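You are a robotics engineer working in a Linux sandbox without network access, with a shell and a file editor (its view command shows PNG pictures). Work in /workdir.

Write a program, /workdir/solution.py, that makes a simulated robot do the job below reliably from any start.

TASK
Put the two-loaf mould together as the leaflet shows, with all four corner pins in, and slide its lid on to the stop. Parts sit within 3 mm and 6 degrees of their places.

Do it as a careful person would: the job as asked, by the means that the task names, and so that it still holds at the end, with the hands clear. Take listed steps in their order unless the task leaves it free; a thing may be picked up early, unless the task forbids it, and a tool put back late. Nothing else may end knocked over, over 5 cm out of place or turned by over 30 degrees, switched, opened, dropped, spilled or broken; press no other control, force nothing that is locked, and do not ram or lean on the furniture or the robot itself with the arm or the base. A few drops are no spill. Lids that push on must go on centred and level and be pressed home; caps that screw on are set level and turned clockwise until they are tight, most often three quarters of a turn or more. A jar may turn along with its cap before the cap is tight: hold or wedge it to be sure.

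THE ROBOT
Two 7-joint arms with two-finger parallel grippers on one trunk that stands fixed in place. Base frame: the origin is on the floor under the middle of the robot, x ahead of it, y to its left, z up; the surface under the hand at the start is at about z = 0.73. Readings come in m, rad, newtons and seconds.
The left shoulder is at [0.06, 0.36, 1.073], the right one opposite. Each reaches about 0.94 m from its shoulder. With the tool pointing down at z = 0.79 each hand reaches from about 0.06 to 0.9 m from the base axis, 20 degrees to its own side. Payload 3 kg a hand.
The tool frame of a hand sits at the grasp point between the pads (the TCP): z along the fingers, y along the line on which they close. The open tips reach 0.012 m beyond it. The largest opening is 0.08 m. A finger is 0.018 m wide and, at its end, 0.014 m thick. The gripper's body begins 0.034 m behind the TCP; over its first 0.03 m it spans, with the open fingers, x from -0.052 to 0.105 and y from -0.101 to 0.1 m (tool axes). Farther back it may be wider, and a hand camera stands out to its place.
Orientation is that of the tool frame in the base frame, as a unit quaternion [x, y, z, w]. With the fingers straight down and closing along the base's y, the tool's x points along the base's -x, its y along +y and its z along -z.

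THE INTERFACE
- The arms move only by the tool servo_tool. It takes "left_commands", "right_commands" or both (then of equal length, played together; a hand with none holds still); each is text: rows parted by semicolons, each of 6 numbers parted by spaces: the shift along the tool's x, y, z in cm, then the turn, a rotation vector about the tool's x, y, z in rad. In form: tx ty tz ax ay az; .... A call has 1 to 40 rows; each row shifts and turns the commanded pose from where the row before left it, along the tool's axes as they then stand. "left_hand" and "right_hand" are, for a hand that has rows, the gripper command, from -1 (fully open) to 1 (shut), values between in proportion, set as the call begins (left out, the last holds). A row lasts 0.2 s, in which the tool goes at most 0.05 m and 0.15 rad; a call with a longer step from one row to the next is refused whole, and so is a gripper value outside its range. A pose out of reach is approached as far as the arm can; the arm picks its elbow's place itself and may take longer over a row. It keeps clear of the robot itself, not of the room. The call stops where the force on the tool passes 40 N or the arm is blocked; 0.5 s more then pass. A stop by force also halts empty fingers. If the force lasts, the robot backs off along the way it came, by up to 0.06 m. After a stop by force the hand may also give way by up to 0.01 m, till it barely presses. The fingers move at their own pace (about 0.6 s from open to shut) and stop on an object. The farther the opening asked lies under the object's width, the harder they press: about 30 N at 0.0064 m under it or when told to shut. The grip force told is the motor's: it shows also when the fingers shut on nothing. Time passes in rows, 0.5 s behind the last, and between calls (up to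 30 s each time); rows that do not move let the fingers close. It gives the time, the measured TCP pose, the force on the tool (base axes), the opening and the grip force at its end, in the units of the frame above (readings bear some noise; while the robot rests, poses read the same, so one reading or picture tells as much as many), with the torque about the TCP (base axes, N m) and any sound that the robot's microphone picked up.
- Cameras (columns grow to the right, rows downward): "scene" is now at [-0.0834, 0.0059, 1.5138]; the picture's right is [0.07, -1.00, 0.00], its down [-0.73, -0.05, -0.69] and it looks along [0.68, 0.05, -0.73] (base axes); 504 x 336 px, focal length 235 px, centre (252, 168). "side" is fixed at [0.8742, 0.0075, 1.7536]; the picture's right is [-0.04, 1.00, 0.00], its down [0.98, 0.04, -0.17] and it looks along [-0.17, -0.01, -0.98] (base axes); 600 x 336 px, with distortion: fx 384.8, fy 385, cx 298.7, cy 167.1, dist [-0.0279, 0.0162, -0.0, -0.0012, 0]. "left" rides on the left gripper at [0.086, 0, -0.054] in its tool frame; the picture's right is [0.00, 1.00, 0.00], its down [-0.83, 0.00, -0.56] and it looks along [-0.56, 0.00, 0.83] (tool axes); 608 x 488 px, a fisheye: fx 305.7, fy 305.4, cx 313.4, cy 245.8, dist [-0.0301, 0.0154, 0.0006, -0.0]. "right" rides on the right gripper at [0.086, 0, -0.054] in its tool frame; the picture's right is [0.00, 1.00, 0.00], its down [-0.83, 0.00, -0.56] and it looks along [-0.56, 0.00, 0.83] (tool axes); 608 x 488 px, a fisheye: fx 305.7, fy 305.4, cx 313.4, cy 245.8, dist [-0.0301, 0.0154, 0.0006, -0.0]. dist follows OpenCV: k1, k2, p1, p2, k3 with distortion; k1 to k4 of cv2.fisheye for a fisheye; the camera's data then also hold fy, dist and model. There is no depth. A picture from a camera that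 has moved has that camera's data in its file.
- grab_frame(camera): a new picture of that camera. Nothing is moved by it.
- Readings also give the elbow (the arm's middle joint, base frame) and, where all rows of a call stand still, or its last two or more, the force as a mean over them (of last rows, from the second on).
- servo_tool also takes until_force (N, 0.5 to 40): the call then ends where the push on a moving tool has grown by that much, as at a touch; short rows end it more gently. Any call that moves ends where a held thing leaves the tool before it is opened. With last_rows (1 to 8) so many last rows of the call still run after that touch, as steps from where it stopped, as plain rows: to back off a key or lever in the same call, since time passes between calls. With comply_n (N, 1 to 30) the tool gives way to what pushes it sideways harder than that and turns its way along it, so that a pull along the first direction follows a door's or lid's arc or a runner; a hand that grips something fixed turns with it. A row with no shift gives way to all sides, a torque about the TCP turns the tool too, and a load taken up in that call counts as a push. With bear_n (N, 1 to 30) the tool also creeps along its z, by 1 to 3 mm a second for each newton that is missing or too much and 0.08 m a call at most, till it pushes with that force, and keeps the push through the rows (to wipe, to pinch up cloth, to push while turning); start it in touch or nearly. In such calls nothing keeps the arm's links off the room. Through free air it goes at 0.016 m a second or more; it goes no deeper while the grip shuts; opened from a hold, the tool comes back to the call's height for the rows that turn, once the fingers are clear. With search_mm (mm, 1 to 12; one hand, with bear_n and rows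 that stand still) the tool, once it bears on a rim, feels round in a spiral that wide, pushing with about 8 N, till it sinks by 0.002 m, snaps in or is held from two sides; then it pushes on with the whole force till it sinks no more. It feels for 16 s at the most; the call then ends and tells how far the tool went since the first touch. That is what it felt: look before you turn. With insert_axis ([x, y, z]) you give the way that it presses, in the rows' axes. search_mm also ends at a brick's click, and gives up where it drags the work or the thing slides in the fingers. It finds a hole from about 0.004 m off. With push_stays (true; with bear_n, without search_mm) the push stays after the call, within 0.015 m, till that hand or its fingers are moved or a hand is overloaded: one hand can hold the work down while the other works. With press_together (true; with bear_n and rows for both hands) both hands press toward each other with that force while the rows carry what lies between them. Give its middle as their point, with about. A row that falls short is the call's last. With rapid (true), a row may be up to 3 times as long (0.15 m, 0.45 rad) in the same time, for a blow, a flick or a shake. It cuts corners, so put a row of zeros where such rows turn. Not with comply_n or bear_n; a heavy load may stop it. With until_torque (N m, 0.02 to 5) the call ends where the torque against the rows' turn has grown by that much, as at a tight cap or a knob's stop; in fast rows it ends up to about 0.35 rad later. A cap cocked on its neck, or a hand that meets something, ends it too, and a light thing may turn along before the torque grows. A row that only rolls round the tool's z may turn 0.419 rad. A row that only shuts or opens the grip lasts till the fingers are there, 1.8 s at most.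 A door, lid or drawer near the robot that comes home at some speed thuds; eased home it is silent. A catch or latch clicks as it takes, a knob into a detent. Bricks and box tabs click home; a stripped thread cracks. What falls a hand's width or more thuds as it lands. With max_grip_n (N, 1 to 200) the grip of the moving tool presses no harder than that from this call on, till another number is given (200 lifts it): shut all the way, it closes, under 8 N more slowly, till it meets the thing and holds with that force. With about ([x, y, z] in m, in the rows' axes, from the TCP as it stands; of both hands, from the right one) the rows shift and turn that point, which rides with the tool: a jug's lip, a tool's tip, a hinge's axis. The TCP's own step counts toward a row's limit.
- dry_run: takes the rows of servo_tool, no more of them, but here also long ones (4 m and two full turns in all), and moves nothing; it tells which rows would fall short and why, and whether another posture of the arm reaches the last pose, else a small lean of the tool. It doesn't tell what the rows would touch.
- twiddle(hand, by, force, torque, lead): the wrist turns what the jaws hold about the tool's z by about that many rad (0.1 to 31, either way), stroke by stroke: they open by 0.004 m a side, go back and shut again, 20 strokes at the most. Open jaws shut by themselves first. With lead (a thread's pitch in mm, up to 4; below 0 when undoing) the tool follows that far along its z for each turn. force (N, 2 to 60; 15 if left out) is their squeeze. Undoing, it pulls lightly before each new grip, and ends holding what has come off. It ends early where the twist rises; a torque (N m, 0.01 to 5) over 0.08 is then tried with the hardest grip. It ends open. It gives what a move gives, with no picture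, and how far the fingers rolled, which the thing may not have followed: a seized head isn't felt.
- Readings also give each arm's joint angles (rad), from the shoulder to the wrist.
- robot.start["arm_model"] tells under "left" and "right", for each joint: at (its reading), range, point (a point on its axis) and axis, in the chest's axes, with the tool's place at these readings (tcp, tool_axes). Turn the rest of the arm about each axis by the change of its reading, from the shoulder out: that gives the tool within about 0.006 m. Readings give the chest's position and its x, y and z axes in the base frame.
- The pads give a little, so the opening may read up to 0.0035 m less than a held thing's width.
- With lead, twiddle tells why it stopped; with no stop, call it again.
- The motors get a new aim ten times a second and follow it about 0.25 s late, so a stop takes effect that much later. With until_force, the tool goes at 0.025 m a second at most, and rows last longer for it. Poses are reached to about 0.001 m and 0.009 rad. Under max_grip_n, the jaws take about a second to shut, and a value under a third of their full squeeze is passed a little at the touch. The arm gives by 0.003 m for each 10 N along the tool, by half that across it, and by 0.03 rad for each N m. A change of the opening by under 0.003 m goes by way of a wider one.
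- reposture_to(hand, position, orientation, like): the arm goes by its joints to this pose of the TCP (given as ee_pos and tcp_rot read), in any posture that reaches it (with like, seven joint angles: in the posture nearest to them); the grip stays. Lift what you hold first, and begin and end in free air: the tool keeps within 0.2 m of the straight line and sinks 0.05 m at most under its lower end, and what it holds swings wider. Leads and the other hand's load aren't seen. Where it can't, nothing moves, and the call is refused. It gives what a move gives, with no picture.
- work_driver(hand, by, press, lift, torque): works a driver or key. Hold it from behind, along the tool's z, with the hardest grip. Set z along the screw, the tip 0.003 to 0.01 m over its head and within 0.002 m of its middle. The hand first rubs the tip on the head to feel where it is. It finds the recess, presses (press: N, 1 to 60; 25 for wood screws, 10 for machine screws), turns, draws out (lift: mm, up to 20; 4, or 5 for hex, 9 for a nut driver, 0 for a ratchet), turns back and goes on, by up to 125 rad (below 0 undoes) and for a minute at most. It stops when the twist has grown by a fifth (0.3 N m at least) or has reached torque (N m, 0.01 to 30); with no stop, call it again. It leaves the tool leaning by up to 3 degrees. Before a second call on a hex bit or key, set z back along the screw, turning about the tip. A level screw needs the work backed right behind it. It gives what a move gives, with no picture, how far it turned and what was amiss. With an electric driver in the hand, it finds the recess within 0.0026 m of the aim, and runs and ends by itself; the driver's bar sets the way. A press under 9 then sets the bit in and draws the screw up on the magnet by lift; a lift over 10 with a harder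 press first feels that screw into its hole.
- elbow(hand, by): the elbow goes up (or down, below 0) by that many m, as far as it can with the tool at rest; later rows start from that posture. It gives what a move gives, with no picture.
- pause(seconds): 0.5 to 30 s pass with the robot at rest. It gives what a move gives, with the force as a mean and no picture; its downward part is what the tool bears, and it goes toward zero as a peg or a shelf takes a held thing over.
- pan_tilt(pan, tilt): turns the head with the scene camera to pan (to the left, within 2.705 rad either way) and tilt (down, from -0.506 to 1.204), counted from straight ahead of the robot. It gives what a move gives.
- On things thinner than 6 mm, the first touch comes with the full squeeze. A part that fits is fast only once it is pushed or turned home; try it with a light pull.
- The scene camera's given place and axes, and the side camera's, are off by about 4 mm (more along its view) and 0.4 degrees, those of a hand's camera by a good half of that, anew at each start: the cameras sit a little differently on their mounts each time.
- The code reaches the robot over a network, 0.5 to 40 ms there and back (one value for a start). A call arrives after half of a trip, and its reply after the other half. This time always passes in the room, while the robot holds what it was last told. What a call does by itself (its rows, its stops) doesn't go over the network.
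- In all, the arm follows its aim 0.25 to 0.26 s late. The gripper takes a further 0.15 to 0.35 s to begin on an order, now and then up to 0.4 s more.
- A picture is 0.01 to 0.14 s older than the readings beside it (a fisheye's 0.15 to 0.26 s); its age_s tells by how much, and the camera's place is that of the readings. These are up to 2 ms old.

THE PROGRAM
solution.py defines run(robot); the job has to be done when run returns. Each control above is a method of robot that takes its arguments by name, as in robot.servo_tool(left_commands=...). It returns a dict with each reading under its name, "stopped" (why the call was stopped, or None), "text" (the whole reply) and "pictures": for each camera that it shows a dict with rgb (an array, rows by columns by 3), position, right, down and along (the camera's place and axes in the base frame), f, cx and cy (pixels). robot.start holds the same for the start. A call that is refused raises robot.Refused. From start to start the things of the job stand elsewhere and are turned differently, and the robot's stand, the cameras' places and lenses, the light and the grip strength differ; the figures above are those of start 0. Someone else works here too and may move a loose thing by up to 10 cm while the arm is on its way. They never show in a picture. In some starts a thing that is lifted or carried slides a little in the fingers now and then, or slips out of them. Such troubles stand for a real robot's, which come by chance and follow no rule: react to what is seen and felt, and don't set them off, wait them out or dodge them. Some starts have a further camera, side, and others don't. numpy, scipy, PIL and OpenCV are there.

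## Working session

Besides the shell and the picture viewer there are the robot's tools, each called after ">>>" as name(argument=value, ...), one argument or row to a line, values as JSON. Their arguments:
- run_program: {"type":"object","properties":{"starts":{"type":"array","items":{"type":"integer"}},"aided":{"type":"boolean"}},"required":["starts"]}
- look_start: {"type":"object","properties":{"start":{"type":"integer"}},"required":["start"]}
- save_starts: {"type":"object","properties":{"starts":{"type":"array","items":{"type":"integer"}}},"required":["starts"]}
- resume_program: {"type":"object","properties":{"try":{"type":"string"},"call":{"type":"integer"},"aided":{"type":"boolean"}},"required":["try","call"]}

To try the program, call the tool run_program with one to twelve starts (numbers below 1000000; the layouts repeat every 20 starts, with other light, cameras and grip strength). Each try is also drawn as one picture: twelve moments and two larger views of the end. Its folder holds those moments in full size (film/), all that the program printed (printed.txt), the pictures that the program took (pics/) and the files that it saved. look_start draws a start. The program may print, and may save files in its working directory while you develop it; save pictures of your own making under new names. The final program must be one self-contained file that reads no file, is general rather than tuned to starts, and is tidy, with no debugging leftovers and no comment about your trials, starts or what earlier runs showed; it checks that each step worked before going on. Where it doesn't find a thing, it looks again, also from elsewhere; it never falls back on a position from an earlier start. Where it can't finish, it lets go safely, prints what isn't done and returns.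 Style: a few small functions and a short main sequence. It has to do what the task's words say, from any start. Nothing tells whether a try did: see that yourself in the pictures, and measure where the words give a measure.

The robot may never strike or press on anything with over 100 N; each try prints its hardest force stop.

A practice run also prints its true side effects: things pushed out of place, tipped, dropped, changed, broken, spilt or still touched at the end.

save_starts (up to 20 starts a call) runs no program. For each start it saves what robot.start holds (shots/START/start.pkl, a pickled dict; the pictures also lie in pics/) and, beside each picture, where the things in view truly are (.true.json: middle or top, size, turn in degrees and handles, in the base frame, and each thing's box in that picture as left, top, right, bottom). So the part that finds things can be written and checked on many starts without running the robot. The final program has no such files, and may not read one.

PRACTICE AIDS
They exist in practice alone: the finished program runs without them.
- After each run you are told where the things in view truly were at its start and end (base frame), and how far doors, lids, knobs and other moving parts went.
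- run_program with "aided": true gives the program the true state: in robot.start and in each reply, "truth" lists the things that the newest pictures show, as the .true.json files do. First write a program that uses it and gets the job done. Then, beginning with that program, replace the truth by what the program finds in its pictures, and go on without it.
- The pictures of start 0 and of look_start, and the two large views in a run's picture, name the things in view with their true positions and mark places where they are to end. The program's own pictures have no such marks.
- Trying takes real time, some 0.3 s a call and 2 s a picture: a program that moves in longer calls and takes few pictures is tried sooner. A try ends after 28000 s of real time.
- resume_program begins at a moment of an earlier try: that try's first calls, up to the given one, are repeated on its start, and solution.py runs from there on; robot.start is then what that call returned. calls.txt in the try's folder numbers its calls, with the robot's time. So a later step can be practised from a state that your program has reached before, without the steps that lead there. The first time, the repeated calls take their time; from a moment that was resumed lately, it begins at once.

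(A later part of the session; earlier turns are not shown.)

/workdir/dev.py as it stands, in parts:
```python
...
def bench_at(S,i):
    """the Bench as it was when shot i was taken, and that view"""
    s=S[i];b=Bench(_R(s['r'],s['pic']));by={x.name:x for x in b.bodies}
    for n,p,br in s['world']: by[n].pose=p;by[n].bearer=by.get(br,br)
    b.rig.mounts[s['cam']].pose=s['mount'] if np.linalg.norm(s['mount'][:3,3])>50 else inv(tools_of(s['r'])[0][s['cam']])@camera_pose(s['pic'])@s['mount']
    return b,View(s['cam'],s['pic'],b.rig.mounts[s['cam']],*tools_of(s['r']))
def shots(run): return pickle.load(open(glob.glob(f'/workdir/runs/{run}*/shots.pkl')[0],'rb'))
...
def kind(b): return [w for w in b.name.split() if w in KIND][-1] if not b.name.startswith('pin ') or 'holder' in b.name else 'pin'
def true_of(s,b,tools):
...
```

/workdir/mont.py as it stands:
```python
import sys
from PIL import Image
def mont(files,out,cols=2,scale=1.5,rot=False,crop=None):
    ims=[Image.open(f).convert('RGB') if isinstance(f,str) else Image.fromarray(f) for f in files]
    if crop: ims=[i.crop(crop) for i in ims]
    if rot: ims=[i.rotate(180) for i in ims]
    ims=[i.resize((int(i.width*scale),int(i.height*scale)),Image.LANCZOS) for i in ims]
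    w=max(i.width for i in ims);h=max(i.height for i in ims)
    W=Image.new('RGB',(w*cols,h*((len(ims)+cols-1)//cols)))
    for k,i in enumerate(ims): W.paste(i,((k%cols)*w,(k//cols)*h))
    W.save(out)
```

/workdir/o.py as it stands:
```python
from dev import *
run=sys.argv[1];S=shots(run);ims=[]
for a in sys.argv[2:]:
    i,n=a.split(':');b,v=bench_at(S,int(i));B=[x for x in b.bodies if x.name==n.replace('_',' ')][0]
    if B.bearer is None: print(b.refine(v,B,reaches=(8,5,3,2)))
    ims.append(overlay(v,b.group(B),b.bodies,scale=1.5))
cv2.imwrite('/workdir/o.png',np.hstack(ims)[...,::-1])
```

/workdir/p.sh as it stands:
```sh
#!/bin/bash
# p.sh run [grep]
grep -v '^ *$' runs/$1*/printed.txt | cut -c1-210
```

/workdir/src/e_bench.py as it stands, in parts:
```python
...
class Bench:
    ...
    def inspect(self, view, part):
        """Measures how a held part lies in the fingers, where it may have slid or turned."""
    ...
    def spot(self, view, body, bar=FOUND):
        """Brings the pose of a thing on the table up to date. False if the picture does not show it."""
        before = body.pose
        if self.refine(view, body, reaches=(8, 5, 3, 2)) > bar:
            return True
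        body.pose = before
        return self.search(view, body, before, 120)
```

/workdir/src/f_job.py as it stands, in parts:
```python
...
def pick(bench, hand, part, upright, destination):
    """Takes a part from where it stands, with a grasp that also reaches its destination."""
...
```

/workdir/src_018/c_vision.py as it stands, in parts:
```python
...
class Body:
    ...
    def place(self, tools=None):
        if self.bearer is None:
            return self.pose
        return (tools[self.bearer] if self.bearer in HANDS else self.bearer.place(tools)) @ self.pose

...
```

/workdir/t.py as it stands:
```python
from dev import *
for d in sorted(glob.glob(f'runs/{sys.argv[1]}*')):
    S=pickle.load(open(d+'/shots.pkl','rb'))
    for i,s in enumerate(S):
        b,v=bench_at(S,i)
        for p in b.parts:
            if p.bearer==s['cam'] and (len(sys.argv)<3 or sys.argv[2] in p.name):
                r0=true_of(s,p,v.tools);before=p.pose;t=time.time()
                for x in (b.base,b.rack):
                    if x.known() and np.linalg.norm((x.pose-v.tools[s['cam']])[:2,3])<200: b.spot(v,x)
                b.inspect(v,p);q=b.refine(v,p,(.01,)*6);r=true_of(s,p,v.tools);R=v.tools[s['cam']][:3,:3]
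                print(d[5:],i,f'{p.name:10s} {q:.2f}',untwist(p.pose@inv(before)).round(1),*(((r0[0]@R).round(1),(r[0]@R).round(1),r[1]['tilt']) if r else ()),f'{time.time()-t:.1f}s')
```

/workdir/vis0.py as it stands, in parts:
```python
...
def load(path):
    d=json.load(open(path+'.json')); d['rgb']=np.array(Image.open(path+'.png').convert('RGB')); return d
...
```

```bash
cd /workdir; ./p.sh 020_start52 | grep -v refine | awk '/== install pin 3/{f=1} f' | cut -c1-215 | head -12; echo; ./p.sh 020_start52 | sed -n '46,56p;150,180p' | grep -v 'refine' | cut -c1-175;  for s in 49 50; do echo; ./p.sh 020_start$s | grep -v refine | grep -B7 -m1 'could not be drawn' | cut -c1-200; done; python3 o.py 020_start52 $(./p.sh 020_start52 | awk '/== recover pin 3/{f=1} f&&/shot/{print $2":pin_holder"}' | head -2)
```

```text
== install pin 3
  #224 t388/682 r [848.3 -291.2 909.0 -9.5 0.4 0.1] e[3.0 2.8 -1.0|0.0 0.4 0.1] F[-0.8 1.1 0.6] T[-0.03 -0.03 0.00] w32.2 g0 
  #225 t391/685 r [844.3 -296.1 851.7 -9.3 -0.1 -0.2] e[-1.0 -2.1 -0.3|0.3 -0.1 -0.2] F[0.1 -0.3 -0.5] T[0.01 0.00 0.01] w32.2 g0 
  shot 30 right #227
  #228 t394/690 r [843.5 -295.7 821.6 -9.3 -0.0 -0.2] e[-1.3 -1.5 -0.4|0.0 -0.0 -0.2] F[-0.4 0.0 1.0] T[0.01 -0.01 0.01] w32.2 g0 
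  #229 t395/691 r [845.3 -295.5 821.4 -9.3 -0.1 -0.2] e[0.5 -1.3 -0.6|0.0 -0.1 -0.2] F[-0.3 0.7 0.2] T[-0.02 -0.06 0.00] w32.2 g0 
  #230 t396/692 r [844.2 -294.3 822.2 -9.3 -0.1 -0.2] e[-0.6 -0.1 0.2|0.0 -0.1 -0.2] F[1.0 0.0 0.4] T[0.00 -0.03 -0.01] w32.2 g0 
  #231 t398/694 r [844.1 -293.5 791.5 -9.3 -0.0 -0.2] e[-0.7 0.7 -0.5|0.0 -0.0 -0.2] F[0.0 0.0 0.2] T[-0.01 0.02 0.01] w32.2 g0 
  #232 t399/696 r [844.1 -293.4 791.5 -9.3 -0.0 -0.2] e[-0.7 0.8 -0.5|0.0 -0.0 -0.2] F[0.4 0.1 -0.9] T[-0.04 -0.02 0.01] w15.3 g33 
  #233 t402/701 r [844.2 -294.9 909.7 -9.3 -0.0 -0.3] e[-0.6 -0.7 -0.3|0.0 -0.0 -0.3] F[-0.3 -0.3 -1.5] T[0.01 0.02 0.01] w15.3 g33 
  #234 t405/708 r [666.5 -161.0 908.6 90.5 0.2 -0.5] e[-1.5 -0.4 -1.4|0.6 0.2 -0.5] F[0.0 -1.0 -0.5] T[0.02 -0.02 -0.01] w0.0 g22 stopped in row 14 (right hand): the held thing left the tool heard: thud
  !TROUBLE the right hand was stopped on its way

  #28 t58/99 r [587.9 -44.6 819.1 0.5 -15.3 0.1] e[-1.1 -1.3 -1.3|0.5 -0.3 0.1] F[-0.3 -0.4 -0.5] T[-0.02 0.00 0.05] w59.9 g0 
  shot 4 right #30
      TRUE black mould base [633. -43. 738.] yaw -90.0 tilt 0
  #31 t63/110 r [476.7 -424.2 990.7 0.5 -0.0 0.1] e[6.7 -4.2 0.7|0.5 -0.0 0.1] F[0.0 0.1 0.4] T[0.00 -0.04 0.00] w59.9 g0 
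  #32 t65/116 l [760.3 -42.2 908.5 0.5 -8.0 -0.0] e[-1.8 0.6 -1.5|0.1 0.1 -0.0] F[0.8 0.4 -2.5] T[-0.03 -0.02 -0.01] w44.0 g33 
  #33 t70/125 l [765.0 -38.8 803.5 0.8 -8.4 -0.1] e[2.9 4.0 1.1|0.4 -0.2 -0.1] F[0.1 -0.4 -3.4] T[0.00 -0.01 0.02] w44.0 g32 
  #34 t72/130 l [767.4 -40.5 777.4 0.8 -8.7 -0.2] e[5.3 2.3 28.0|0.4 -0.6 -0.2] F[-0.5 0.2 -0.8] T[0.00 0.02 0.01] w0.0 g26 stopped in row 10 (left hand): the held thing left 
  !TROUBLE the lid slipped out
== recover lid
  #35 t74/132 l [767.4 -40.7 777.7 0.8 -8.7 -0.3] e[0.0 -0.2 0.3|0.0 0.0 -0.1] F[-0.5 0.2 0.1] T[0.00 -0.01 0.00] w62.4 g0 
  !SLID far side [-3.3  -0.01  0.89  0.01 -0.45  0.16]
  #89 t163/296 l [674.6 -49.2 817.8 -89.6 0.1 0.2] e[0.3 -1.8 1.0|0.5 -0.3 0.3] F[0.3 0.6 -2.3] T[-0.01 0.01 0.00] w9.0 g34 
  #90 t164/298 l [674.4 -48.0 817.1 -90.2 0.4 0.1] e[0.1 -0.6 0.3|-0.1 0.1 0.1] F[-0.5 0.2 -2.7] T[-0.01 -0.02 -0.02] w9.0 g33 
  #91 t166/303 l [675.8 -49.1 812.4 -89.7 0.1 -0.1] e[1.5 -1.7 13.6|0.4 -0.3 -0.1] F[1.4 0.2 -0.1] T[-0.17 0.03 0.04] w9.0 g33 stopped in row 7 (left hand): touch
   lead [-1.96 -1.46 10.6 ]
  #92 t170/313 l [673.9 -45.0 809.2 -90.2 0.4 0.2] e[-0.4 2.4 -0.2|-0.1 0.1 0.3] F[1.7 2.2 1.2] T[-0.15 -0.13 0.05] w9.0 g33 
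   lead [2.43 0.09 7.43]
  #93 t171/316 l [674.4 -45.6 808.8 -90.3 0.2 0.1] e[0.1 1.8 10.0|-0.2 -0.1 0.1] F[-2.2 7.0 18.2] T[-0.14 0.17 0.03] w9.0 g33 
   lead [ 1.67 -0.25  7.01]
  #94 t174/328 l [674.3 -44.7 808.8 -90.5 0.8 0.2] e[0.0 2.7 3.0|-0.4 0.5 0.2] F[-0.9 3.8 6.9] T[-0.02 0.08 0.09] w9.0 g33 
   lead [ 3.11 -0.24  7.04]
  #95 t176/332 l [674.4 -45.1 808.8 -90.3 0.8 0.2] e[0.1 2.3 10.0|-0.2 0.5 0.2] F[-2.6 5.0 16.5] T[-0.01 0.19 0.09] w9.0 g33 
   lead [ 2.72 -0.34  7.04]
  #96 t178/338 l [674.3 -45.0 808.8 -90.3 0.7 0.1] e[0.0 2.4 10.0|-0.2 0.4 0.1] F[0.4 -0.2 0.0] T[0.01 -0.03 0.01] w29.9 g0 
  #97 t180/340 l [672.6 -46.6 855.9 -90.2 0.7 0.1] e[-1.7 0.8 -2.9|-0.1 0.4 0.1] F[-0.7 -0.2 -1.6] T[0.02 -0.03 -0.02] w29.9 g0 
  shot 13 left #99
      TRUE long mould side [672. -47. 782.] yaw 90.0 tilt 3
   sight far side !PROUD
  !TROUBLE the far side does not sit in its place
== recover far side
  #100 t182/345 l [673.1 -46.1 856.2 -90.3 0.7 0.1] e[0.5 0.5 0.3|-0.2 0.0 -0.0] F[-0.1 0.3 -0.5] T[0.01 0.00 0.00] w29.9 g0 

  #28 t51/84 r [785.6 -78.8 760.4 5.6 -15.2 -0.0] e[-0.3 -0.5 6.4|-0.1 -0.2 -0.0] F[-0.3 0.2 -0.5] T[-0.02 0.01 0.00] w60.0 g0 stopped in row 5 (right hand): touch
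  #29 t52/87 r [787.5 -78.6 760.2 5.6 -15.1 -0.0] e[14.5 1.0 5.8|-0.1 -0.1 -0.0] F[-1.8 -0.1 1.9] T[0.01 0.01 -0.02] w60.0 g0 stopped in row 3 (right hand): the force on the tool passed its limit at 4
  #30 t56/94 r [588.5 -65.2 753.9 -0.3 -15.6 0.2] e[-0.5 0.9 -0.5|-0.3 -0.6 0.2] F[-0.9 0.8 -0.3] T[0.01 -0.04 -0.01] w60.0 g0 
  #31 t58/97 r [587.9 -65.7 821.1 -0.3 -15.5 0.1] e[-1.1 0.4 0.7|-0.3 -0.5 0.1] F[0.7 -0.4 0.2] T[0.04 0.00 0.01] w60.0 g0 
  shot 4 right #33
  #34 t61/105 r [560.2 -67.2 979.1 -0.1 -0.2 0.3] e[-1.8 -1.1 -0.9|-0.1 -0.2 0.3] F[0.9 -0.3 -0.4] T[0.03 0.01 0.00] w60.0 g0 
  shot 5 right #36
  !TROUBLE the base could not be drawn within reach

  #26 t54/86 r [785.7 -77.3 770.6 -7.1 -15.0 0.1] e[-0.1 -0.6 0.6|0.1 0.0 0.1] F[0.4 0.7 -0.8] T[0.04 0.00 0.03] w60.2 g0 
  #27 t55/89 r [785.9 -75.6 760.1 -7.1 -14.8 -0.0] e[0.1 1.1 6.1|0.1 0.2 -0.0] F[0.3 1.3 0.6] T[-0.01 0.01 -0.03] w60.2 g0 stopped in row 5 (right hand): touch
  #28 t57/94 r [774.1 -76.2 758.9 -6.9 -15.3 -0.1] e[1.2 -1.1 4.8|0.2 -0.3 -0.1] F[0.7 -0.9 5.5] T[-0.18 0.00 0.01] w60.5 g0 
  #29 t60/103 r [646.0 -70.1 760.3 -1.8 -16.1 -0.1] e[57.0 -4.6 6.2|-1.8 -1.1 -0.1] F[-0.2 -0.1 -0.3] T[-0.01 0.01 -0.02] w60.0 g0 stopped in row 13 (right hand): the force on the tool passed its limi
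  #30 t62/107 r [587.1 -66.2 821.3 -0.1 -15.1 0.1] e[-1.9 -0.7 1.2|-0.1 -0.1 0.1] F[-0.7 0.4 -0.3] T[0.01 0.01 0.01] w60.0 g0 
  shot 4 right #32
      TRUE black mould base [691. -68. 738.] yaw -93.0 tilt 0
  !TROUBLE the base could not be drawn within reach
0.7023809523809523
0.5604395604395604
```

View /workdir/o.png

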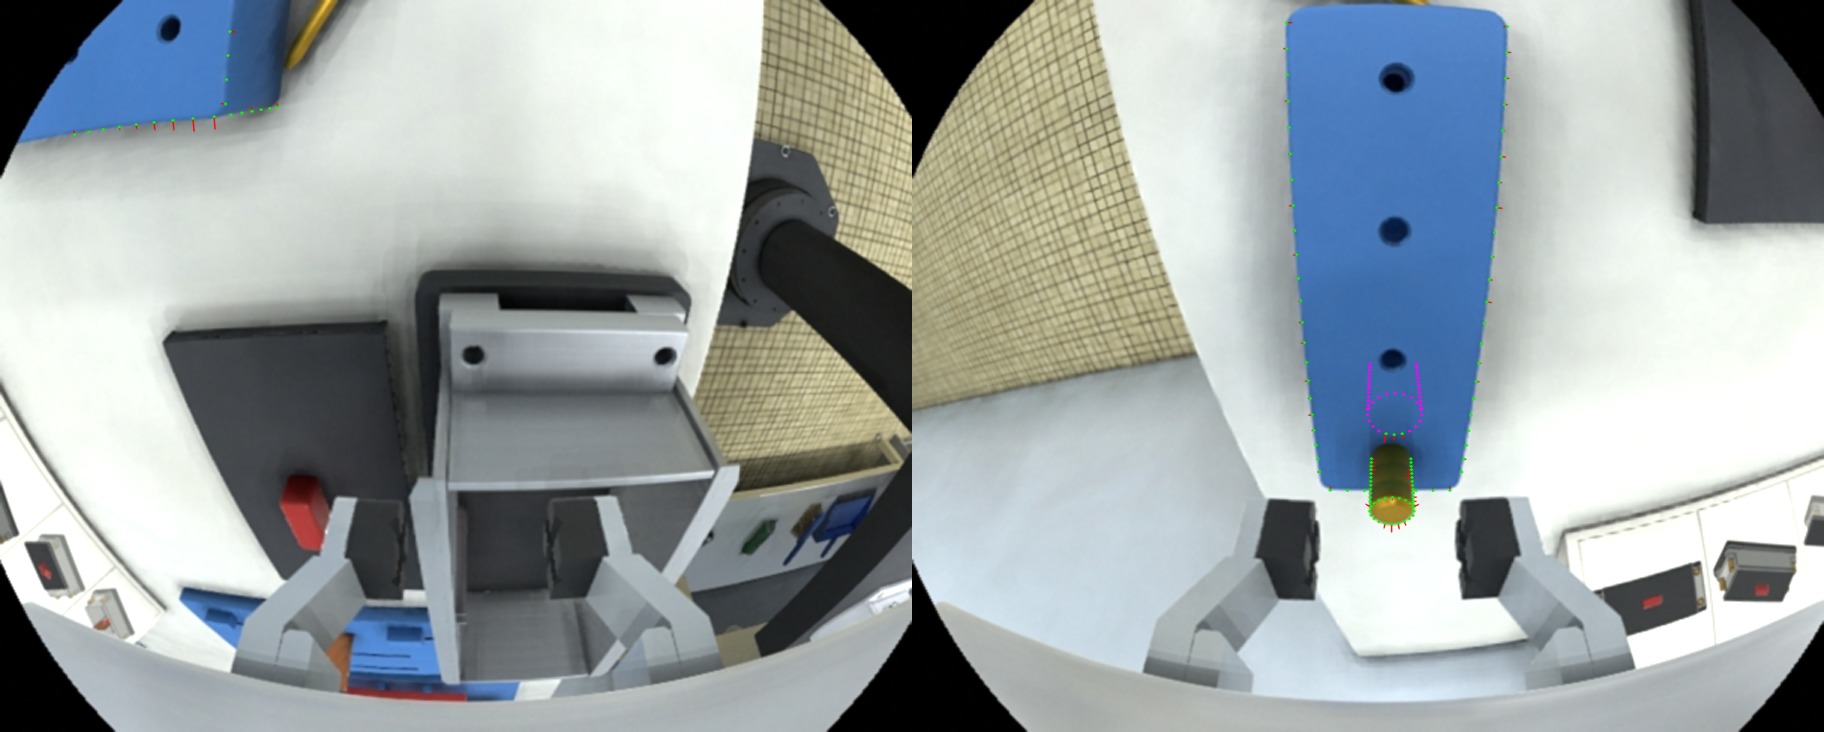

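```bash
cd /workdir; python3 t.py 020 side | cut -c1-130; ./p.sh 020_start52 | sed -n '136,156p' | cut -c1-120; python3 o.py 020_start52 12:far_side
```

```text
020_start36 7 near side  0.74 [ 0.2  0.   0.1  0.  -0.  -0.1] [-0.1 -0.1 -0. ] [-0.3 -0.2 -0.1] 0 0.3s
020_start36 10 far side   0.71 [ 0.   0.1  0.  -0.   0.  -0.2] [0.4 0.6 0.4] [0.4 0.6 0.4] 0 0.4s
020_start43 8 near side  0.75 [ 0.1  0.  -0.  -0.  -0.  -0.1] [-0.3 -0.3  0.7] [-0.4 -0.3  0.7] 1 0.3s
020_start43 11 far side   0.61 [ 0.   0.1  0.  -0.   0.  -0.2] [-0.3  0.4  0.4] [-0.3  0.2  0.4] 0 0.5s
020_start44 7 near side  0.71 [ 1.6 -0.  -1.6 -0.   1.7  0.2] [ 0.4 -0.7 -0. ] [-0.3 -0.7  1.6] 0 0.9s
020_start44 10 far side   0.67 [ 0.5 -0.   0.   0.  -0.   0.1] [0.3 0.3 0.1] [-0.1  0.3  0.1] 0 0.6s
020_start45 7 near side  0.75 [-0.   0.2  0.3 -0.  -0.  -0.1] [-0.8  0.1 -0.4] [-0.8 -0.  -0.7] 0 0.4s
020_start45 10 far side   0.69 [ 0.3  0.1  0.4 -0.  -0.  -0.2] [0.7 0.2 0.1] [ 0.4  0.1 -0.3] 0 0.8s
020_start46 7 near side  0.81 [-0.1  0.1  0.1 -0.  -0.  -0.1] [ 0.3 -0.1  0.6] [ 0.4 -0.2  0.5] 0 0.4s
020_start46 10 far side   0.77 [ 1.8  0.1 -1.7  0.   1.7 -0.3] [ 0.7 -0.4  0.1] [-0.2 -0.6  1.8] 0 0.6s
020_start47 7 near side  0.78 [-0.1  0.1 -0.  -0.  -0.  -0.1] [-0.6 -0.2  0.1] [-0.5 -0.2  0.1] 0 0.4s
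020_start47 10 far side   0.74 [-0.1 -0.   0.3 -0.  -0.  -0.1] [-0.9  0.6  0.5] [-0.8  0.6  0.2] 0 0.4s
020_start48 7 near side  0.83 [-0.5 -0.   0.   0.  -0.   0.1] [-1.2 -0.1 -0. ] [-0.6 -0.1 -0. ] 0 0.4s
020_start48 10 far side   0.60 [-1.9 -0.1 -3.7 -0.  -0.   0. ] [ 0.2 -0.2 -4.6] [ 2.1 -0.1 -0.9] 0 0.7s
020_start49 10 near side  0.68 [ 0.4  0.   0.1 -0.  -0.  -0. ] [ 0.3 -0.1  0.7] [-0.1 -0.   0.6] 0 0.5s
020_start49 13 far side   0.53 [ 0.2  0.   0.4  0.  -0.  -0.2] [ 0.3 -0.   0.2] [ 0.1 -0.1 -0.2] 1 0.7s
020_start50 9 near side  0.78 [-0.1 -0.1  0.  -0.   0.   0.1] [ 0.2 -0.5 -0. ] [ 0.3 -0.4 -0. ] 0 0.3s
020_start50 12 far side   0.71 [-0.2 -0.   0.6 -0.  -0.   0. ] [-0.3 -0.   0.7] [-0.1 -0.   0.1] 0 0.4s
020_start51 7 near side  0.71 [ 0.7 -0.1 -0.4  0.   0.7  0.2] [ 0.1 -0.5  0.3] [-0.2 -0.5  0.7] 0 0.5s
020_start51 10 far side   0.72 [ 0.3  0.   0.1  0.  -0.   0.1] [ 0.2 -0.1 -0.2] [-0.1 -0.1 -0.3] 0 0.4s
020_start52 9 near side  0.74 [-0.4 -0.1  0.1 -0.  -0.   0.2] [-0.5 -0.4  0. ] [-0.1 -0.3 -0.1] 0 0.4s
020_start52 12 far side   0.72 [-3.3 -0.   0.9  0.  -0.4  0.2] [-0.3  0.1 -0.1] [ 2.7  0.1 -1. ] 0 0.5s
020_start52 16 far side   0.59 [-0.   0.   1.8  0.   0.   0.2] [ 0.4 -0.2 -3.7] [ 0.4 -0.2 -5.5] 3 0.5s
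020_start53 7 near side  0.70 [ 0.2  0.   0.1 -0.  -0.  -0.2] [-0.3 -0.  -0.5] [-0.6 -0.  -0.6] 0 0.3s
020_start53 10 far side   0.61 [ 0.2  0.1  0.1 -0.  -0.  -0.3] [-0.1 -0.1  0.3] [-0.3 -0.2  0.2] 0 0.6s
  shot 12 left #88
      TRUE long mould side [672. -45. 804.] yaw 90.0 tilt 0
    refine base 0.82 [ 0.6   0.15  0.    0.    0.   -0.17] -> [632.75 -44.55 -89.93]
    refine far side 0.64 [-0.2   0.01  0.14  0.    0.05  0.1 ] -> 
    refine far side 0.65 [ 0.9   0.03 -2.22 -0.03  0.05  0.14] -> 
    refine far side 0.60 [ 0.22  0.02  0.49 -0.02  0.04  0.12] -> 
    refine far side 0.68 [-0.21  0.02  3.32 -0.    0.03  0.12] -> 
    refine far side 0.50 [ 2.76  0.02  6.13  0.01 -0.03  0.12] -> 
    refine far side 0.47 [ 1.21 -0.03  2.55  0.    0.    0.16] -> 
    refine far side 0.48 [ 1.88 -0.02  2.61 -0.   -0.01  0.12] -> 
    refine far side 0.51 [ 2.59 -0.05  1.73 -0.   -0.03  0.16] -> 
    refine far side 0.34 [ 0.82 -0.08 -1.93  0.   -0.03  0.2 ] -> 
    refine far side 0.34 [ 0.82 -0.08  0.03 -0.   -0.01  0.21] -> 
    refine far side 0.23 [-0.23 -0.08  0.88 -0.    0.01  0.21] -> 
    refine far side 0.43 [ 0.99 -0.04  0.95 -0.02 -3.21  0.16] -> 
    refine far side 0.78 [ 2.86 -0.01  0.89 -0.01  0.45  0.16] -> 
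    refine far side 0.44 [-0.65  0.01 -2.1   0.01  1.1   0.16] -> 
    refine far side 0.38 [ 0.62 -0.05  6.74 -0.02 -3.19  0.15] -> 
    refine far side 0.75 [ 2.7  -0.04  4.46 -0.01 -1.64  0.16] -> 
    refine far side 0.54 [-1.16 -0.01  3.19  0.01  1.12  0.15] -> 
  !SLID far side [-3.3  -0.01  0.89  0.01 -0.45  0.16]
```

View /workdir/o.png

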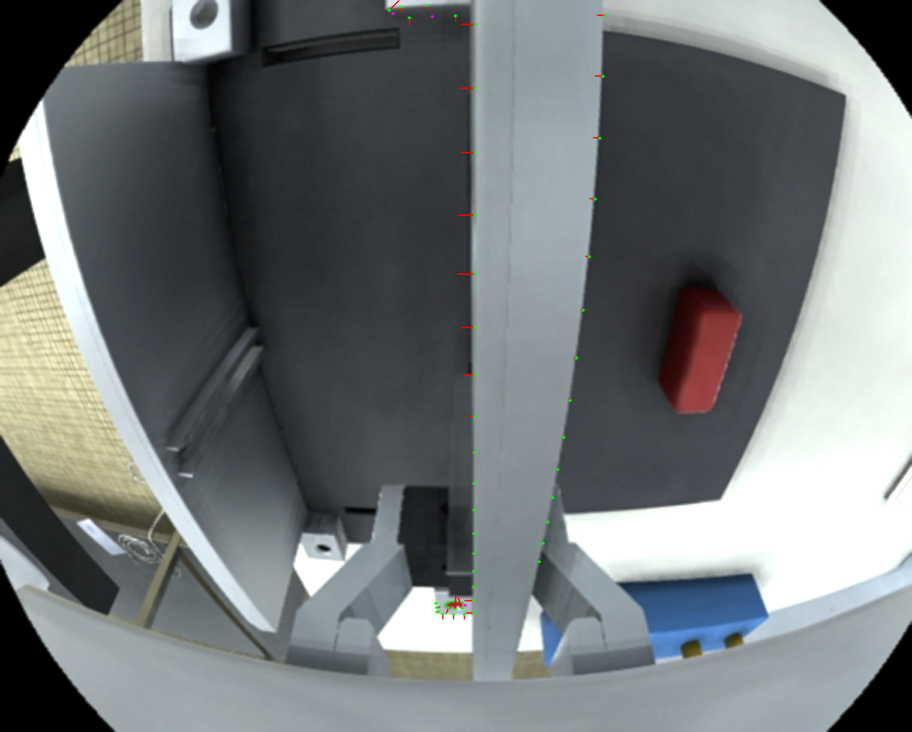

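```bash
cd /workdir; cat > ts.py <<'E'
from dev import *
R={}
for d in sorted(sum([glob.glob(f'runs/{a}*') for a in sys.argv[1:]],[])):
    S=pickle.load(open(d+'/shots.pkl','rb'));seen=set()
    for i,s in enumerate(S):
        b,v=bench_at(S,i)
        for p in b.parts:
            if p.bearer==s['cam'] and np.linalg.norm((p.seat.place()@p.seat.ways[0]-p.place(v.tools))[:3,3])<12:
                r0=true_of(s,p,v.tools)
                if not r0 or p.name in seen: continue
                seen.add(p.name)
                b.spot(v,b.base);tb=true_of(s,b.base,v.tools)
                b.inspect(v,p);r=true_of(s,p,v.tools);Rm=p.place(v.tools)[:3,:3];eb=tb[0]*(1,1,0) if tb else 0
                R.setdefault(kind(p),[]).append((d[5:],r0[0]@Rm,r[0]@Rm,(r0[0]-eb)@Rm,(r[0]-eb)@Rm))
for k,L in R.items():
    A=np.array([x[1:] for x in L]);ok=abs(A[:,0,2])<2.5
    print(k,len(L),'unslid rms before',np.sqrt((A[ok,0]**2).mean(0)),'after',np.sqrt((A[ok,1]**2).mean(0)),'rel.base before',np.sqrt((A[ok,2]**2).mean(0)),'after',np.sqrt((A[ok,3]**2).mean(0)),'max after',abs(A[ok,1]).max(0))
    for x in L:
        if abs(x[1][2])>=2.5: print('     slid',x[0],x[1],x[2])
E
python3 ts.py 019 > /tmp/a & python3 ts.py 020 > /tmp/b; wait; cat /tmp/a /tmp/b
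```

```text
side 24 unslid rms before [0.39 0.34 0.34] after [0.93 0.36 0.38] rel.base before [0.76 0.71 0.34] after [1.15 0.74 0.39] max after [2.98 0.83 0.65]
     slid 019_start28 [-0.4  -0.38 -4.21] [-0.09 -0.53 -0.29]
     slid 019_start34 [-0.6  -0.47 -3.39] [-0.41 -0.46  0.16]
     slid 019_start37 [-0.12 -0.95 -3.6 ] [ 0.04 -1.18  0.31]
     slid 019_start40 [-0.26 -0.01 -3.12] [ 0.08  0.1  -0.17]
end 24 unslid rms before [0.59 0.34 0.6 ] after [0.52 0.38 0.53] rel.base before [0.79 0.85 0.6 ] after [0.78 0.84 0.53] max after [1.01 0.69 0.92]
     slid 019_start33 [  1.01   0.02 -22.27] [ 0.02 -0.06 -0.35]
     slid 019_start42 [  0.38   0.04 -20.18] [ 0.27  0.06 -0.14]
pin 44 unslid rms before [0.98 0.29 0.37] after [1.04 0.31 0.49] rel.base before [0.88 1.04 0.37] after [0.86 1.05 0.49] max after [2.   0.71 1.16]
divider 11 unslid rms before [0.71 0.27 0.28] after [0.46 0.28 0.37] rel.base before [0.85 0.63 0.28] after [0.62 0.63 0.37] max after [0.75 0.43 0.88]
     slid 019_start37 [ -0.1    0.49 -26.9 ] [-0.02  0.45 -1.86]
lid 11 unslid rms before [0.34 1.16 0.28] after [0.36 0.43 0.76] rel.base before [1.02 1.55 0.28] after [1.02 0.82 0.76] max after [0.53 0.81 1.08]
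side 24 unslid rms before [0.5  0.33 0.37] after [0.7  0.32 0.64] rel.base before [0.77 0.71 0.37] after [1.09 0.72 0.64] max after [2.74 0.65 1.75]
     slid 020_start48 [-0.19  0.2  -4.6 ] [-2.08  0.15 -0.91]
end 24 unslid rms before [0.49 0.3  0.51] after [0.51 0.33 0.62] rel.base before [0.76 0.89 0.51] after [0.78 0.9  0.62] max after [0.99 0.69 1.79]
pin 46 unslid rms before [0.86 0.26 0.41] after [0.86 0.28 0.46] rel.base before [0.88 0.42 0.41] after [0.77 0.44 0.46] max after [1.73 0.64 1.23]
divider 11 unslid rms before [0.75 0.31 0.31] after [0.71 0.28 0.38] rel.base before [1.05 0.61 0.31] after [1.07 0.61 0.37] max after [0.96 0.56 0.52]
lid 11 unslid rms before [0.38 0.87 0.28] after [0.39 0.4  0.63] rel.base before [1.04 1.04 0.28] after [1.03 0.48 0.63] max after [0.6  0.75 0.97]
```

```bash
cd /workdir
cp -r src src_020; cat mkstate.py; cat exp.py | head -30; head -c 600 state.py; python3 - <<'E'
from dev import *
ims=[]
for run,idx in (('019_start36',(20,21)),('020_start52',(33,34)),('020_start44',(0,)),('020_start47',(0,)),('020_start49',(0,)),('020_start50',(0,))):
    S=shots(run)
    for i in idx:
        rgb=cv2.GaussianBlur(S[i]['pic']['rgb'].astype('f4'),(0,0),.7)
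        m=(rgb[...,:2].min(2)-rgb[...,2])/(rgb.sum(2)+30)
        o=rgb.copy();o[m>0.13]=(0,255,0);o[m>0.19]=(255,0,255)
        ims.append(cv2.resize(np.clip(o,0,255).astype('u1'),None,fx=.75,fy=.75,interpolation=cv2.INTER_AREA))
cv2.imwrite('o.png',np.vstack([np.hstack(ims[:4]),np.hstack(ims[4:])])[...,::-1])
E
```

```text
"""mkstate.py run shot -> state.py (dev only)"""
from dev import *
S=shots(sys.argv[1]);i=int(sys.argv[2]);s=S[i]
M={}
for t in S[:i+1]: M[t['cam']]=t['mount'].tolist()
for t in S[i+1:]: M.setdefault(t['cam'],t['mount'].tolist())
W=[(n,None if p is None else p.tolist(),b) for n,p,b in s['world']]
open('state.py','w').write(f'''
_M={M!r}
_W={W!r}
def restore(robot):
    robot.start=dict(robot.start,pictures={{h:robot.grab_frame(camera=h)['pictures'][h] for h in HANDS}})
    b=Bench(robot);by={{x.name:x for x in b.bodies}}
    for n,p,br in _W: by[n].pose=None if p is None else np.array(p);by[n].bearer=by.get(br,br)
    for h in _M: b.rig.mounts[h].pose=np.array(_M[h])
    return b
''')
print('call',s['call'])

def run(robot):
    b=Bench(robot);rig=b.rig;h='left'
    hop(rig,'right',PARKED['right'])
    survey(b,h,140,{b.rack:(0,0)})
    parts=[b.parts[2],b.parts[8]];n=0
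    for k in range(16):
        if not parts: break
        p=parts[k%len(parts)];g=p.grasp.copy();g[2,3]=44
        close_in(b,h,b.rack,lambda:shifted(p.place()@g,60*UP),opening=20) if k<2 else hop(rig,h,shifted(p.place()@g,45*UP))
        goal=p.place()@g
        rig.home_in(h,shifted(goal,42*UP));rig.move(h,goal,step=8);rig.grip(h,0,max_grip_n=100)
        p.pose,p.bearer=inv(g),h;out=[]
        for z in ((45,110) if k%4<2 else (8,16,24,32,45,70,110)):
            rig.move(h,shifted(goal,z*UP),step=11);out.append(f'{z}:{rig.opening(h):.1f}')
            if not rig.holds(h,4): break
        if rig.holds(h,4):
            rig.move(h,shifted(goal,(0,-150,110)),shifted(goal,40*UP));out.append(f'carry:{rig.opening(h):.1f}')
        print('RES',k,p.name,*out,rig.state['stopped'])
        if rig.holds(h,4):
            hold_over(b,p,p.home);push_in(rig,p,p.home);let_go(b,p,p.home.pose,b.rack)
        else:
            rig.grip(h,20);p.pose,p.bearer=p.home.pose,b.rack
            hop(rig,h,shifted(goal,70*UP))
            ok=sits_in(b,locate(b,h,b.rack),p,p.home);print('RES   back in the slot',ok)
            if not ok:
                parts.remove(p)
                for v in overlook(rig,h,p.place(),opening=80): pass

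_M={'right': [[-0.00045200562338761427, 0.8270601093244107, 0.5621133081996998, -88.26581626329073], [0.9999996096337809, 0.0008006065373465025, -0.00037384683888167625, -1.8754150900200697], [-0.0007592253967101873, 0.5621129197887792, -0.8270601483467394, 55.25182389534255], [0.0, 0.0, 0.0, 1.0]], 'left': [[0.0011868340100022272, 0.8261121508490408, 0.5635044859134695, -86.4414970345609], [0.999999025334917, -0.0005660792108777732, -0.0012762772200856074, 1.5833956769555213], [-0.0007353599446525771, 0.5635054514145342, -0.8261120175084331, 55.47834251670471], [0.0, 0.0, 0.0, 1.0]]}
_W=[('b
```

View /workdir/o.png

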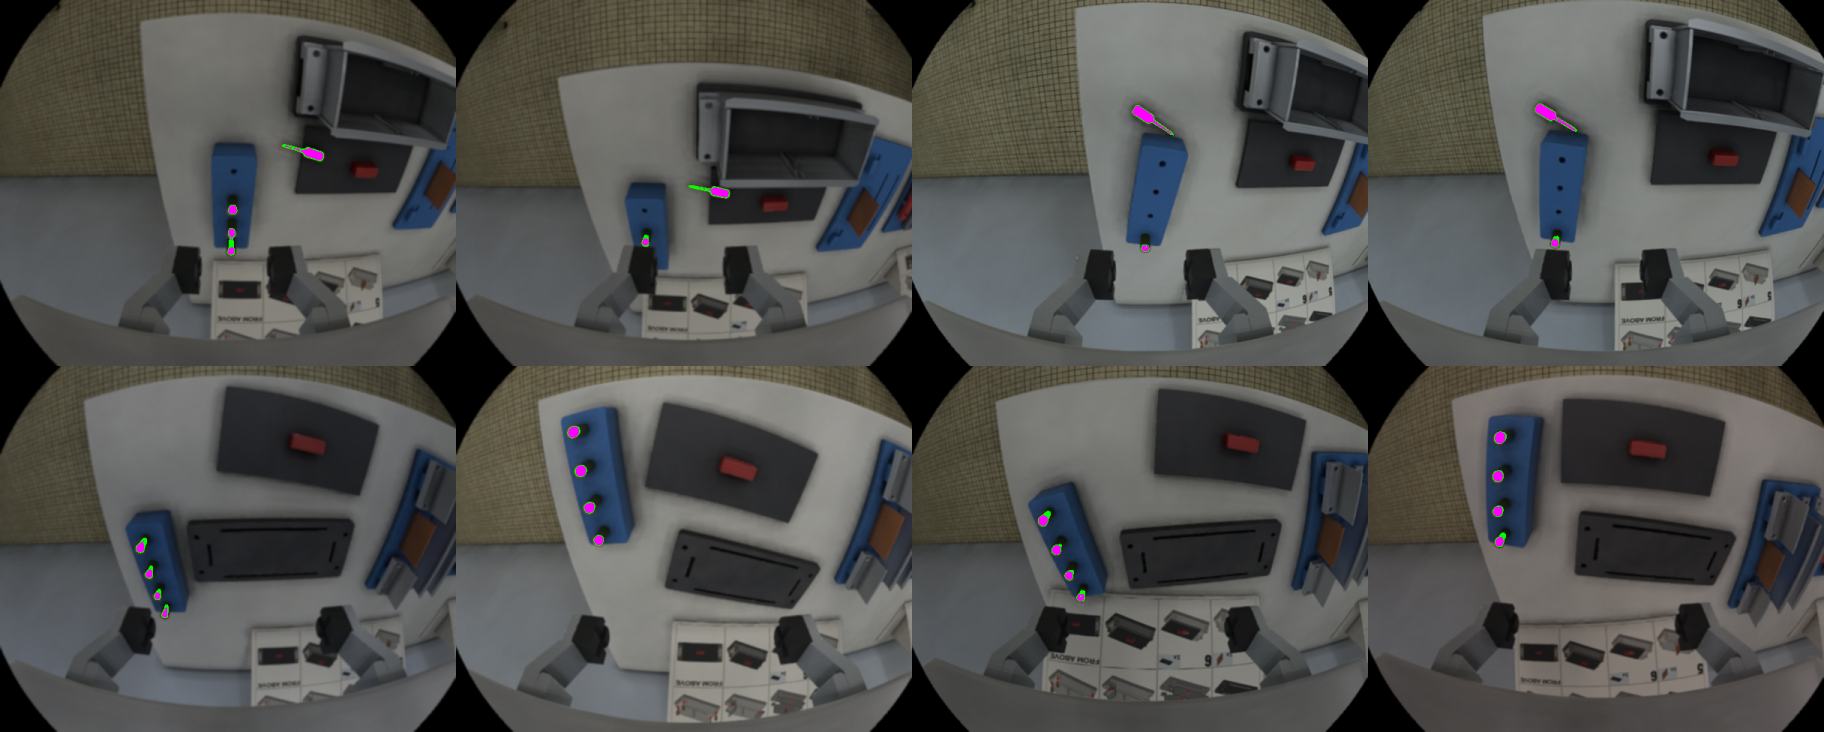

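```bash
cd /workdir && ls && wc -l src/* && cat src/a_geom.py src/b_shapes.py
```

```text
__pycache__
build.sh
cal0.py
cal1.py
cal_s0.npy
dev.py
ev.sh
exp.py
fit0.py
h1.pkl
h2.pkl
h3.pkl
hooks.py
hyp.py
hyp2.py
hyp3.py
lib0.py
lib1.py
mkstate.py
mont.py
ms.py
o.png
o.py
p.sh
pics
res.py
runs
s0fit.pkl
s7fit.pkl
shapecal.py
shapefit.py
shots
slips.py
solution.py
src
src_012
src_015
src_018
src_020
start0
state.py
sub.py
surv.py
t.py
t2.py
truth.py
ts.py
v
vis0.py
z.py
   64 src/a_geom.py
  100 src/b_shapes.py
  209 src/c_vision.py
  110 src/d_rig.py
  145 src/e_bench.py
  319 src/f_job.py
  947 total
"""Assembles the two-loaf mould and slides its lid on.

Things are found and measured by fitting the edges of their shapes to the pictures of the hand cameras. The base is
drawn to where the hands reach all of it; then each part is picked, measured in the fingers, put in and looked at.
Lengths are in mm, angles in degrees, and poses are 4 x 4 matrices.
"""
from contextlib import suppress

import cv2
import numpy as np
from scipy.spatial.transform import Rotation

TABLE = 730.0
HANDS = ('left', 'right')
UP = np.array([0.0, 0.0, 1.0])


# ---------------------------------------------------------------- poses

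def frame(x=0.0, y=0.0, z=0.0, yaw=0.0, pitch=0.0, roll=0.0):
    pose = np.eye(4)
    pose[:3, :3] = Rotation.from_euler('ZYX', [yaw, pitch, roll], degrees=True).as_matrix()
    pose[:3, 3] = x, y, z
    return pose


def twist(step):
    """Pose of a small shift (mm) and rotation vector (degrees)."""
    pose = np.eye(4)
    pose[:3, :3] = cv2.Rodrigues(np.radians(step[3:]))[0]
    pose[:3, 3] = step[:3]
    return pose


def untwist(pose):
    return np.r_[pose[:3, 3], Rotation.from_matrix(pose[:3, :3]).as_rotvec(degrees=True)]


def inv(pose):
    return np.linalg.inv(pose)


def carry(pose, points):
    return np.asarray(points, float) @ pose[:3, :3].T + pose[:3, 3]


def shifted(pose, by):
    pose = pose.copy()
    pose[:3, 3] += by
    return pose


def distance(a, b, level=False):
    return np.linalg.norm((a - b)[:2 if level else 3, 3])


def yaw_of(pose):
    return np.degrees(np.arctan2(pose[1, 0], pose[0, 0]))


def wrap(angle, period=360.0):
    return (angle + period / 2) % period - period / 2


# ---------------------------------------------------------------- shapes

def box(x0, x1, y0, y1, z0, z1):
    return [[min(x0, x1), min(y0, y1), min(z0, z1)], [max(x0, x1), max(y0, y1), max(z0, z1)]]


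def inside(boxes, points):
    points = points[:, None]
    return ((points > boxes[:, 0]) & (points < boxes[:, 1])).all(2).any(1)


def box_edges(boxes, spacing):
    """Samples of the outer edges of a union of boxes: point, tangent, two face normals, dark side."""
    axes, rows = np.eye(3), []
    for low, high in boxes:
        for k in range(3):
            i, j, length = (k + 1) % 3, (k + 2) % 3, high[k] - low[k]
            count = int(np.ceil(length / spacing))
            for a in (-1, 1):
                for b in (-1, 1):
                    for t in (np.arange(count) + 0.5) / count:
                        point = (low + high + (high - low) * (a * axes[i] + b * axes[j])) / 2
                        point[k] = low[k] + t * length
                        rows.append([point, axes[k], a * axes[i], b * axes[j], np.zeros(3)])
    rows = np.array(rows)
    step = 0.3 * (rows[:, 2] - rows[:, 3])
    return rows[~inside(boxes, rows[:, 0] + step) & ~inside(boxes, rows[:, 0] - step)]


def rim(points, outward):
    """Samples of the rim of a dark opening in a level face."""
    return np.array([[p, np.cross(UP, o), UP, UP, -np.asarray(o, float)] for p, o in zip(points, outward)])


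def hole(x, y, z, radius):
    outward = [(np.cos(a), np.sin(a), 0) for a in np.arange(8) * np.pi / 4]
    return rim((x, y, z) + radius * np.array(outward), outward)


def slot(x, y, z, half_x, half_y):
    def spread(half):
        return np.linspace(2.5 - half, half - 2.5, int(half / 4) + 1)
    return np.concatenate(
        [rim([(x + t, y + s * half_y, z)], [(0, s, 0)]) for s in (-1, 1) for t in spread(half_x)]
        + [rim([(x + s * half_x, y + t, z)], [(s, 0, 0)]) for s in (-1, 1) for t in spread(half_y)])


def rod(radius, z0, z1):
    """Samples of an upright round rod, of which only the outline shows."""
    def outward(angle):
        return np.array([np.cos(angle), np.sin(angle), 0])
    half = np.pi / 16
    return np.array([[radius * outward(a) + z * UP, UP, outward(a - half), outward(a + half), 0 * UP]
                     for a in np.arange(16) * 2 * half for z in np.arange(z0, z1, 2.0)])


def collar(radius, z, face):
    """Samples of the round edge of a rod's upper (face 1) or lower (face -1) end."""
    outward = [np.array([np.cos(a), np.sin(a), 0]) for a in np.arange(20) * np.pi / 10]
    return np.array([[radius * o + z * UP, np.cross(UP, o), o, face * UP, 0 * UP] for o in outward])


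def border(start, end, dark):
    """Samples of a straight border with its dark side toward dark."""
    along = np.subtract(end, start) / np.linalg.norm(np.subtract(end, start))
    return np.array([[point, along, UP, UP, dark] for point in np.linspace(start, end, 6)])


class Shape:
    """A rigid body as boxes, with the edges by which it is found in a picture; blank boxes only hide things."""

    def __init__(self, boxes, extra=(), spacing=8.0, blank=()):
        self.boxes = np.array([*boxes, *blank], float)
        self.edges = np.concatenate([box_edges(np.array(boxes, float), spacing), *extra] if boxes else extra)
        self.top = self.edges[:, 0, 2].max()


BOTH = (-1, 1)
BASE = Shape([box(-131, 131, -56, 56, -16, -0.3)],
             [slot(0, 44.1 * s, -0.7, 81.2, 2.4) for s in BOTH] + [slot(100 * s, 0, -0.7, 2.55, 20.7) for s in BOTH]
             + [hole(117.2 * s, 34 * t, -0.7, 3.6) for s in BOTH for t in BOTH])
SIDE = Shape([box(-104, 104, -2, 2, 0, 70.2), box(-80.3, 80.3, -2, 2, -10, 0), box(-99.7, 99.7, -9.1, -2, 67.5, 70.2)]
             + [box(103 * s, 128 * s, -2, 19, 0, 14) for s in BOTH],
             [hole(117.2 * s, 10, 14, 4.6) for s in BOTH], spacing=6, blank=[box(-7, 7, 2, 7.5, 0, 66.5)])
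END = Shape([box(-41.5, 41.5, -2, 2, 0, 70), box(-19, 19, -2, 2, -10, 0), box(-41.5, 41.5, -28, -2, 14.8, 28)],
            [hole(34 * s, -17.2, 28, 4.2) for s in BOTH], spacing=4)
DIVIDER = Shape([box(-41, 41, -2, 2, 0, 68)], spacing=4)
LID = Shape([box(-107.5, 107.5, -57.5, 57.5, 0, 3), box(104.5, 107.5, -54.5, 54.5, -7, 0),
             box(-21.3, 21.3, -8.6, 8.6, 3, 25.5)]
            + [box(-107.5, 107.5, 54.5 * s, 57.5 * s, -8, 0) for s in BOTH], spacing=6)
PIN = Shape([], [rod(7.8, 2, 27), collar(7.8, 28.5, 1), collar(7.5, 0.5, -1), rod(2.9, -32, -1)],
            blank=[box(-6, 6, -6, 6, 0, 28), box(-2, 2, -2, 2, -38, 0)])
PADS = Shape([], [border((-9, 49.1 * s, -7.5), (-9, 49.4 * s, 3.5), (0, -s, 0)) for s in BOTH]
             + [border((-7.5, 49.2 * s, 5.4), (7.5, 49.2 * s, 5.4), (0, -s, 0)) for s in BOTH]
             + [border((9, 41.5 * s, 6.1), (9, 47 * s, 6.1), (-1, 0, 0)) for s in BOTH]
             + [border((-9, 41.5 * s, -9.2), (-9, 47 * s, -9.2), (0, 0, 1)) for s in BOTH])
RACK = Shape([box(-145, 145, -77.5, 77.5, 0, 15)])
BLOCK = Shape([box(-89.7, 89.7, -29.7, 29.7, 0, 44.8)])
```

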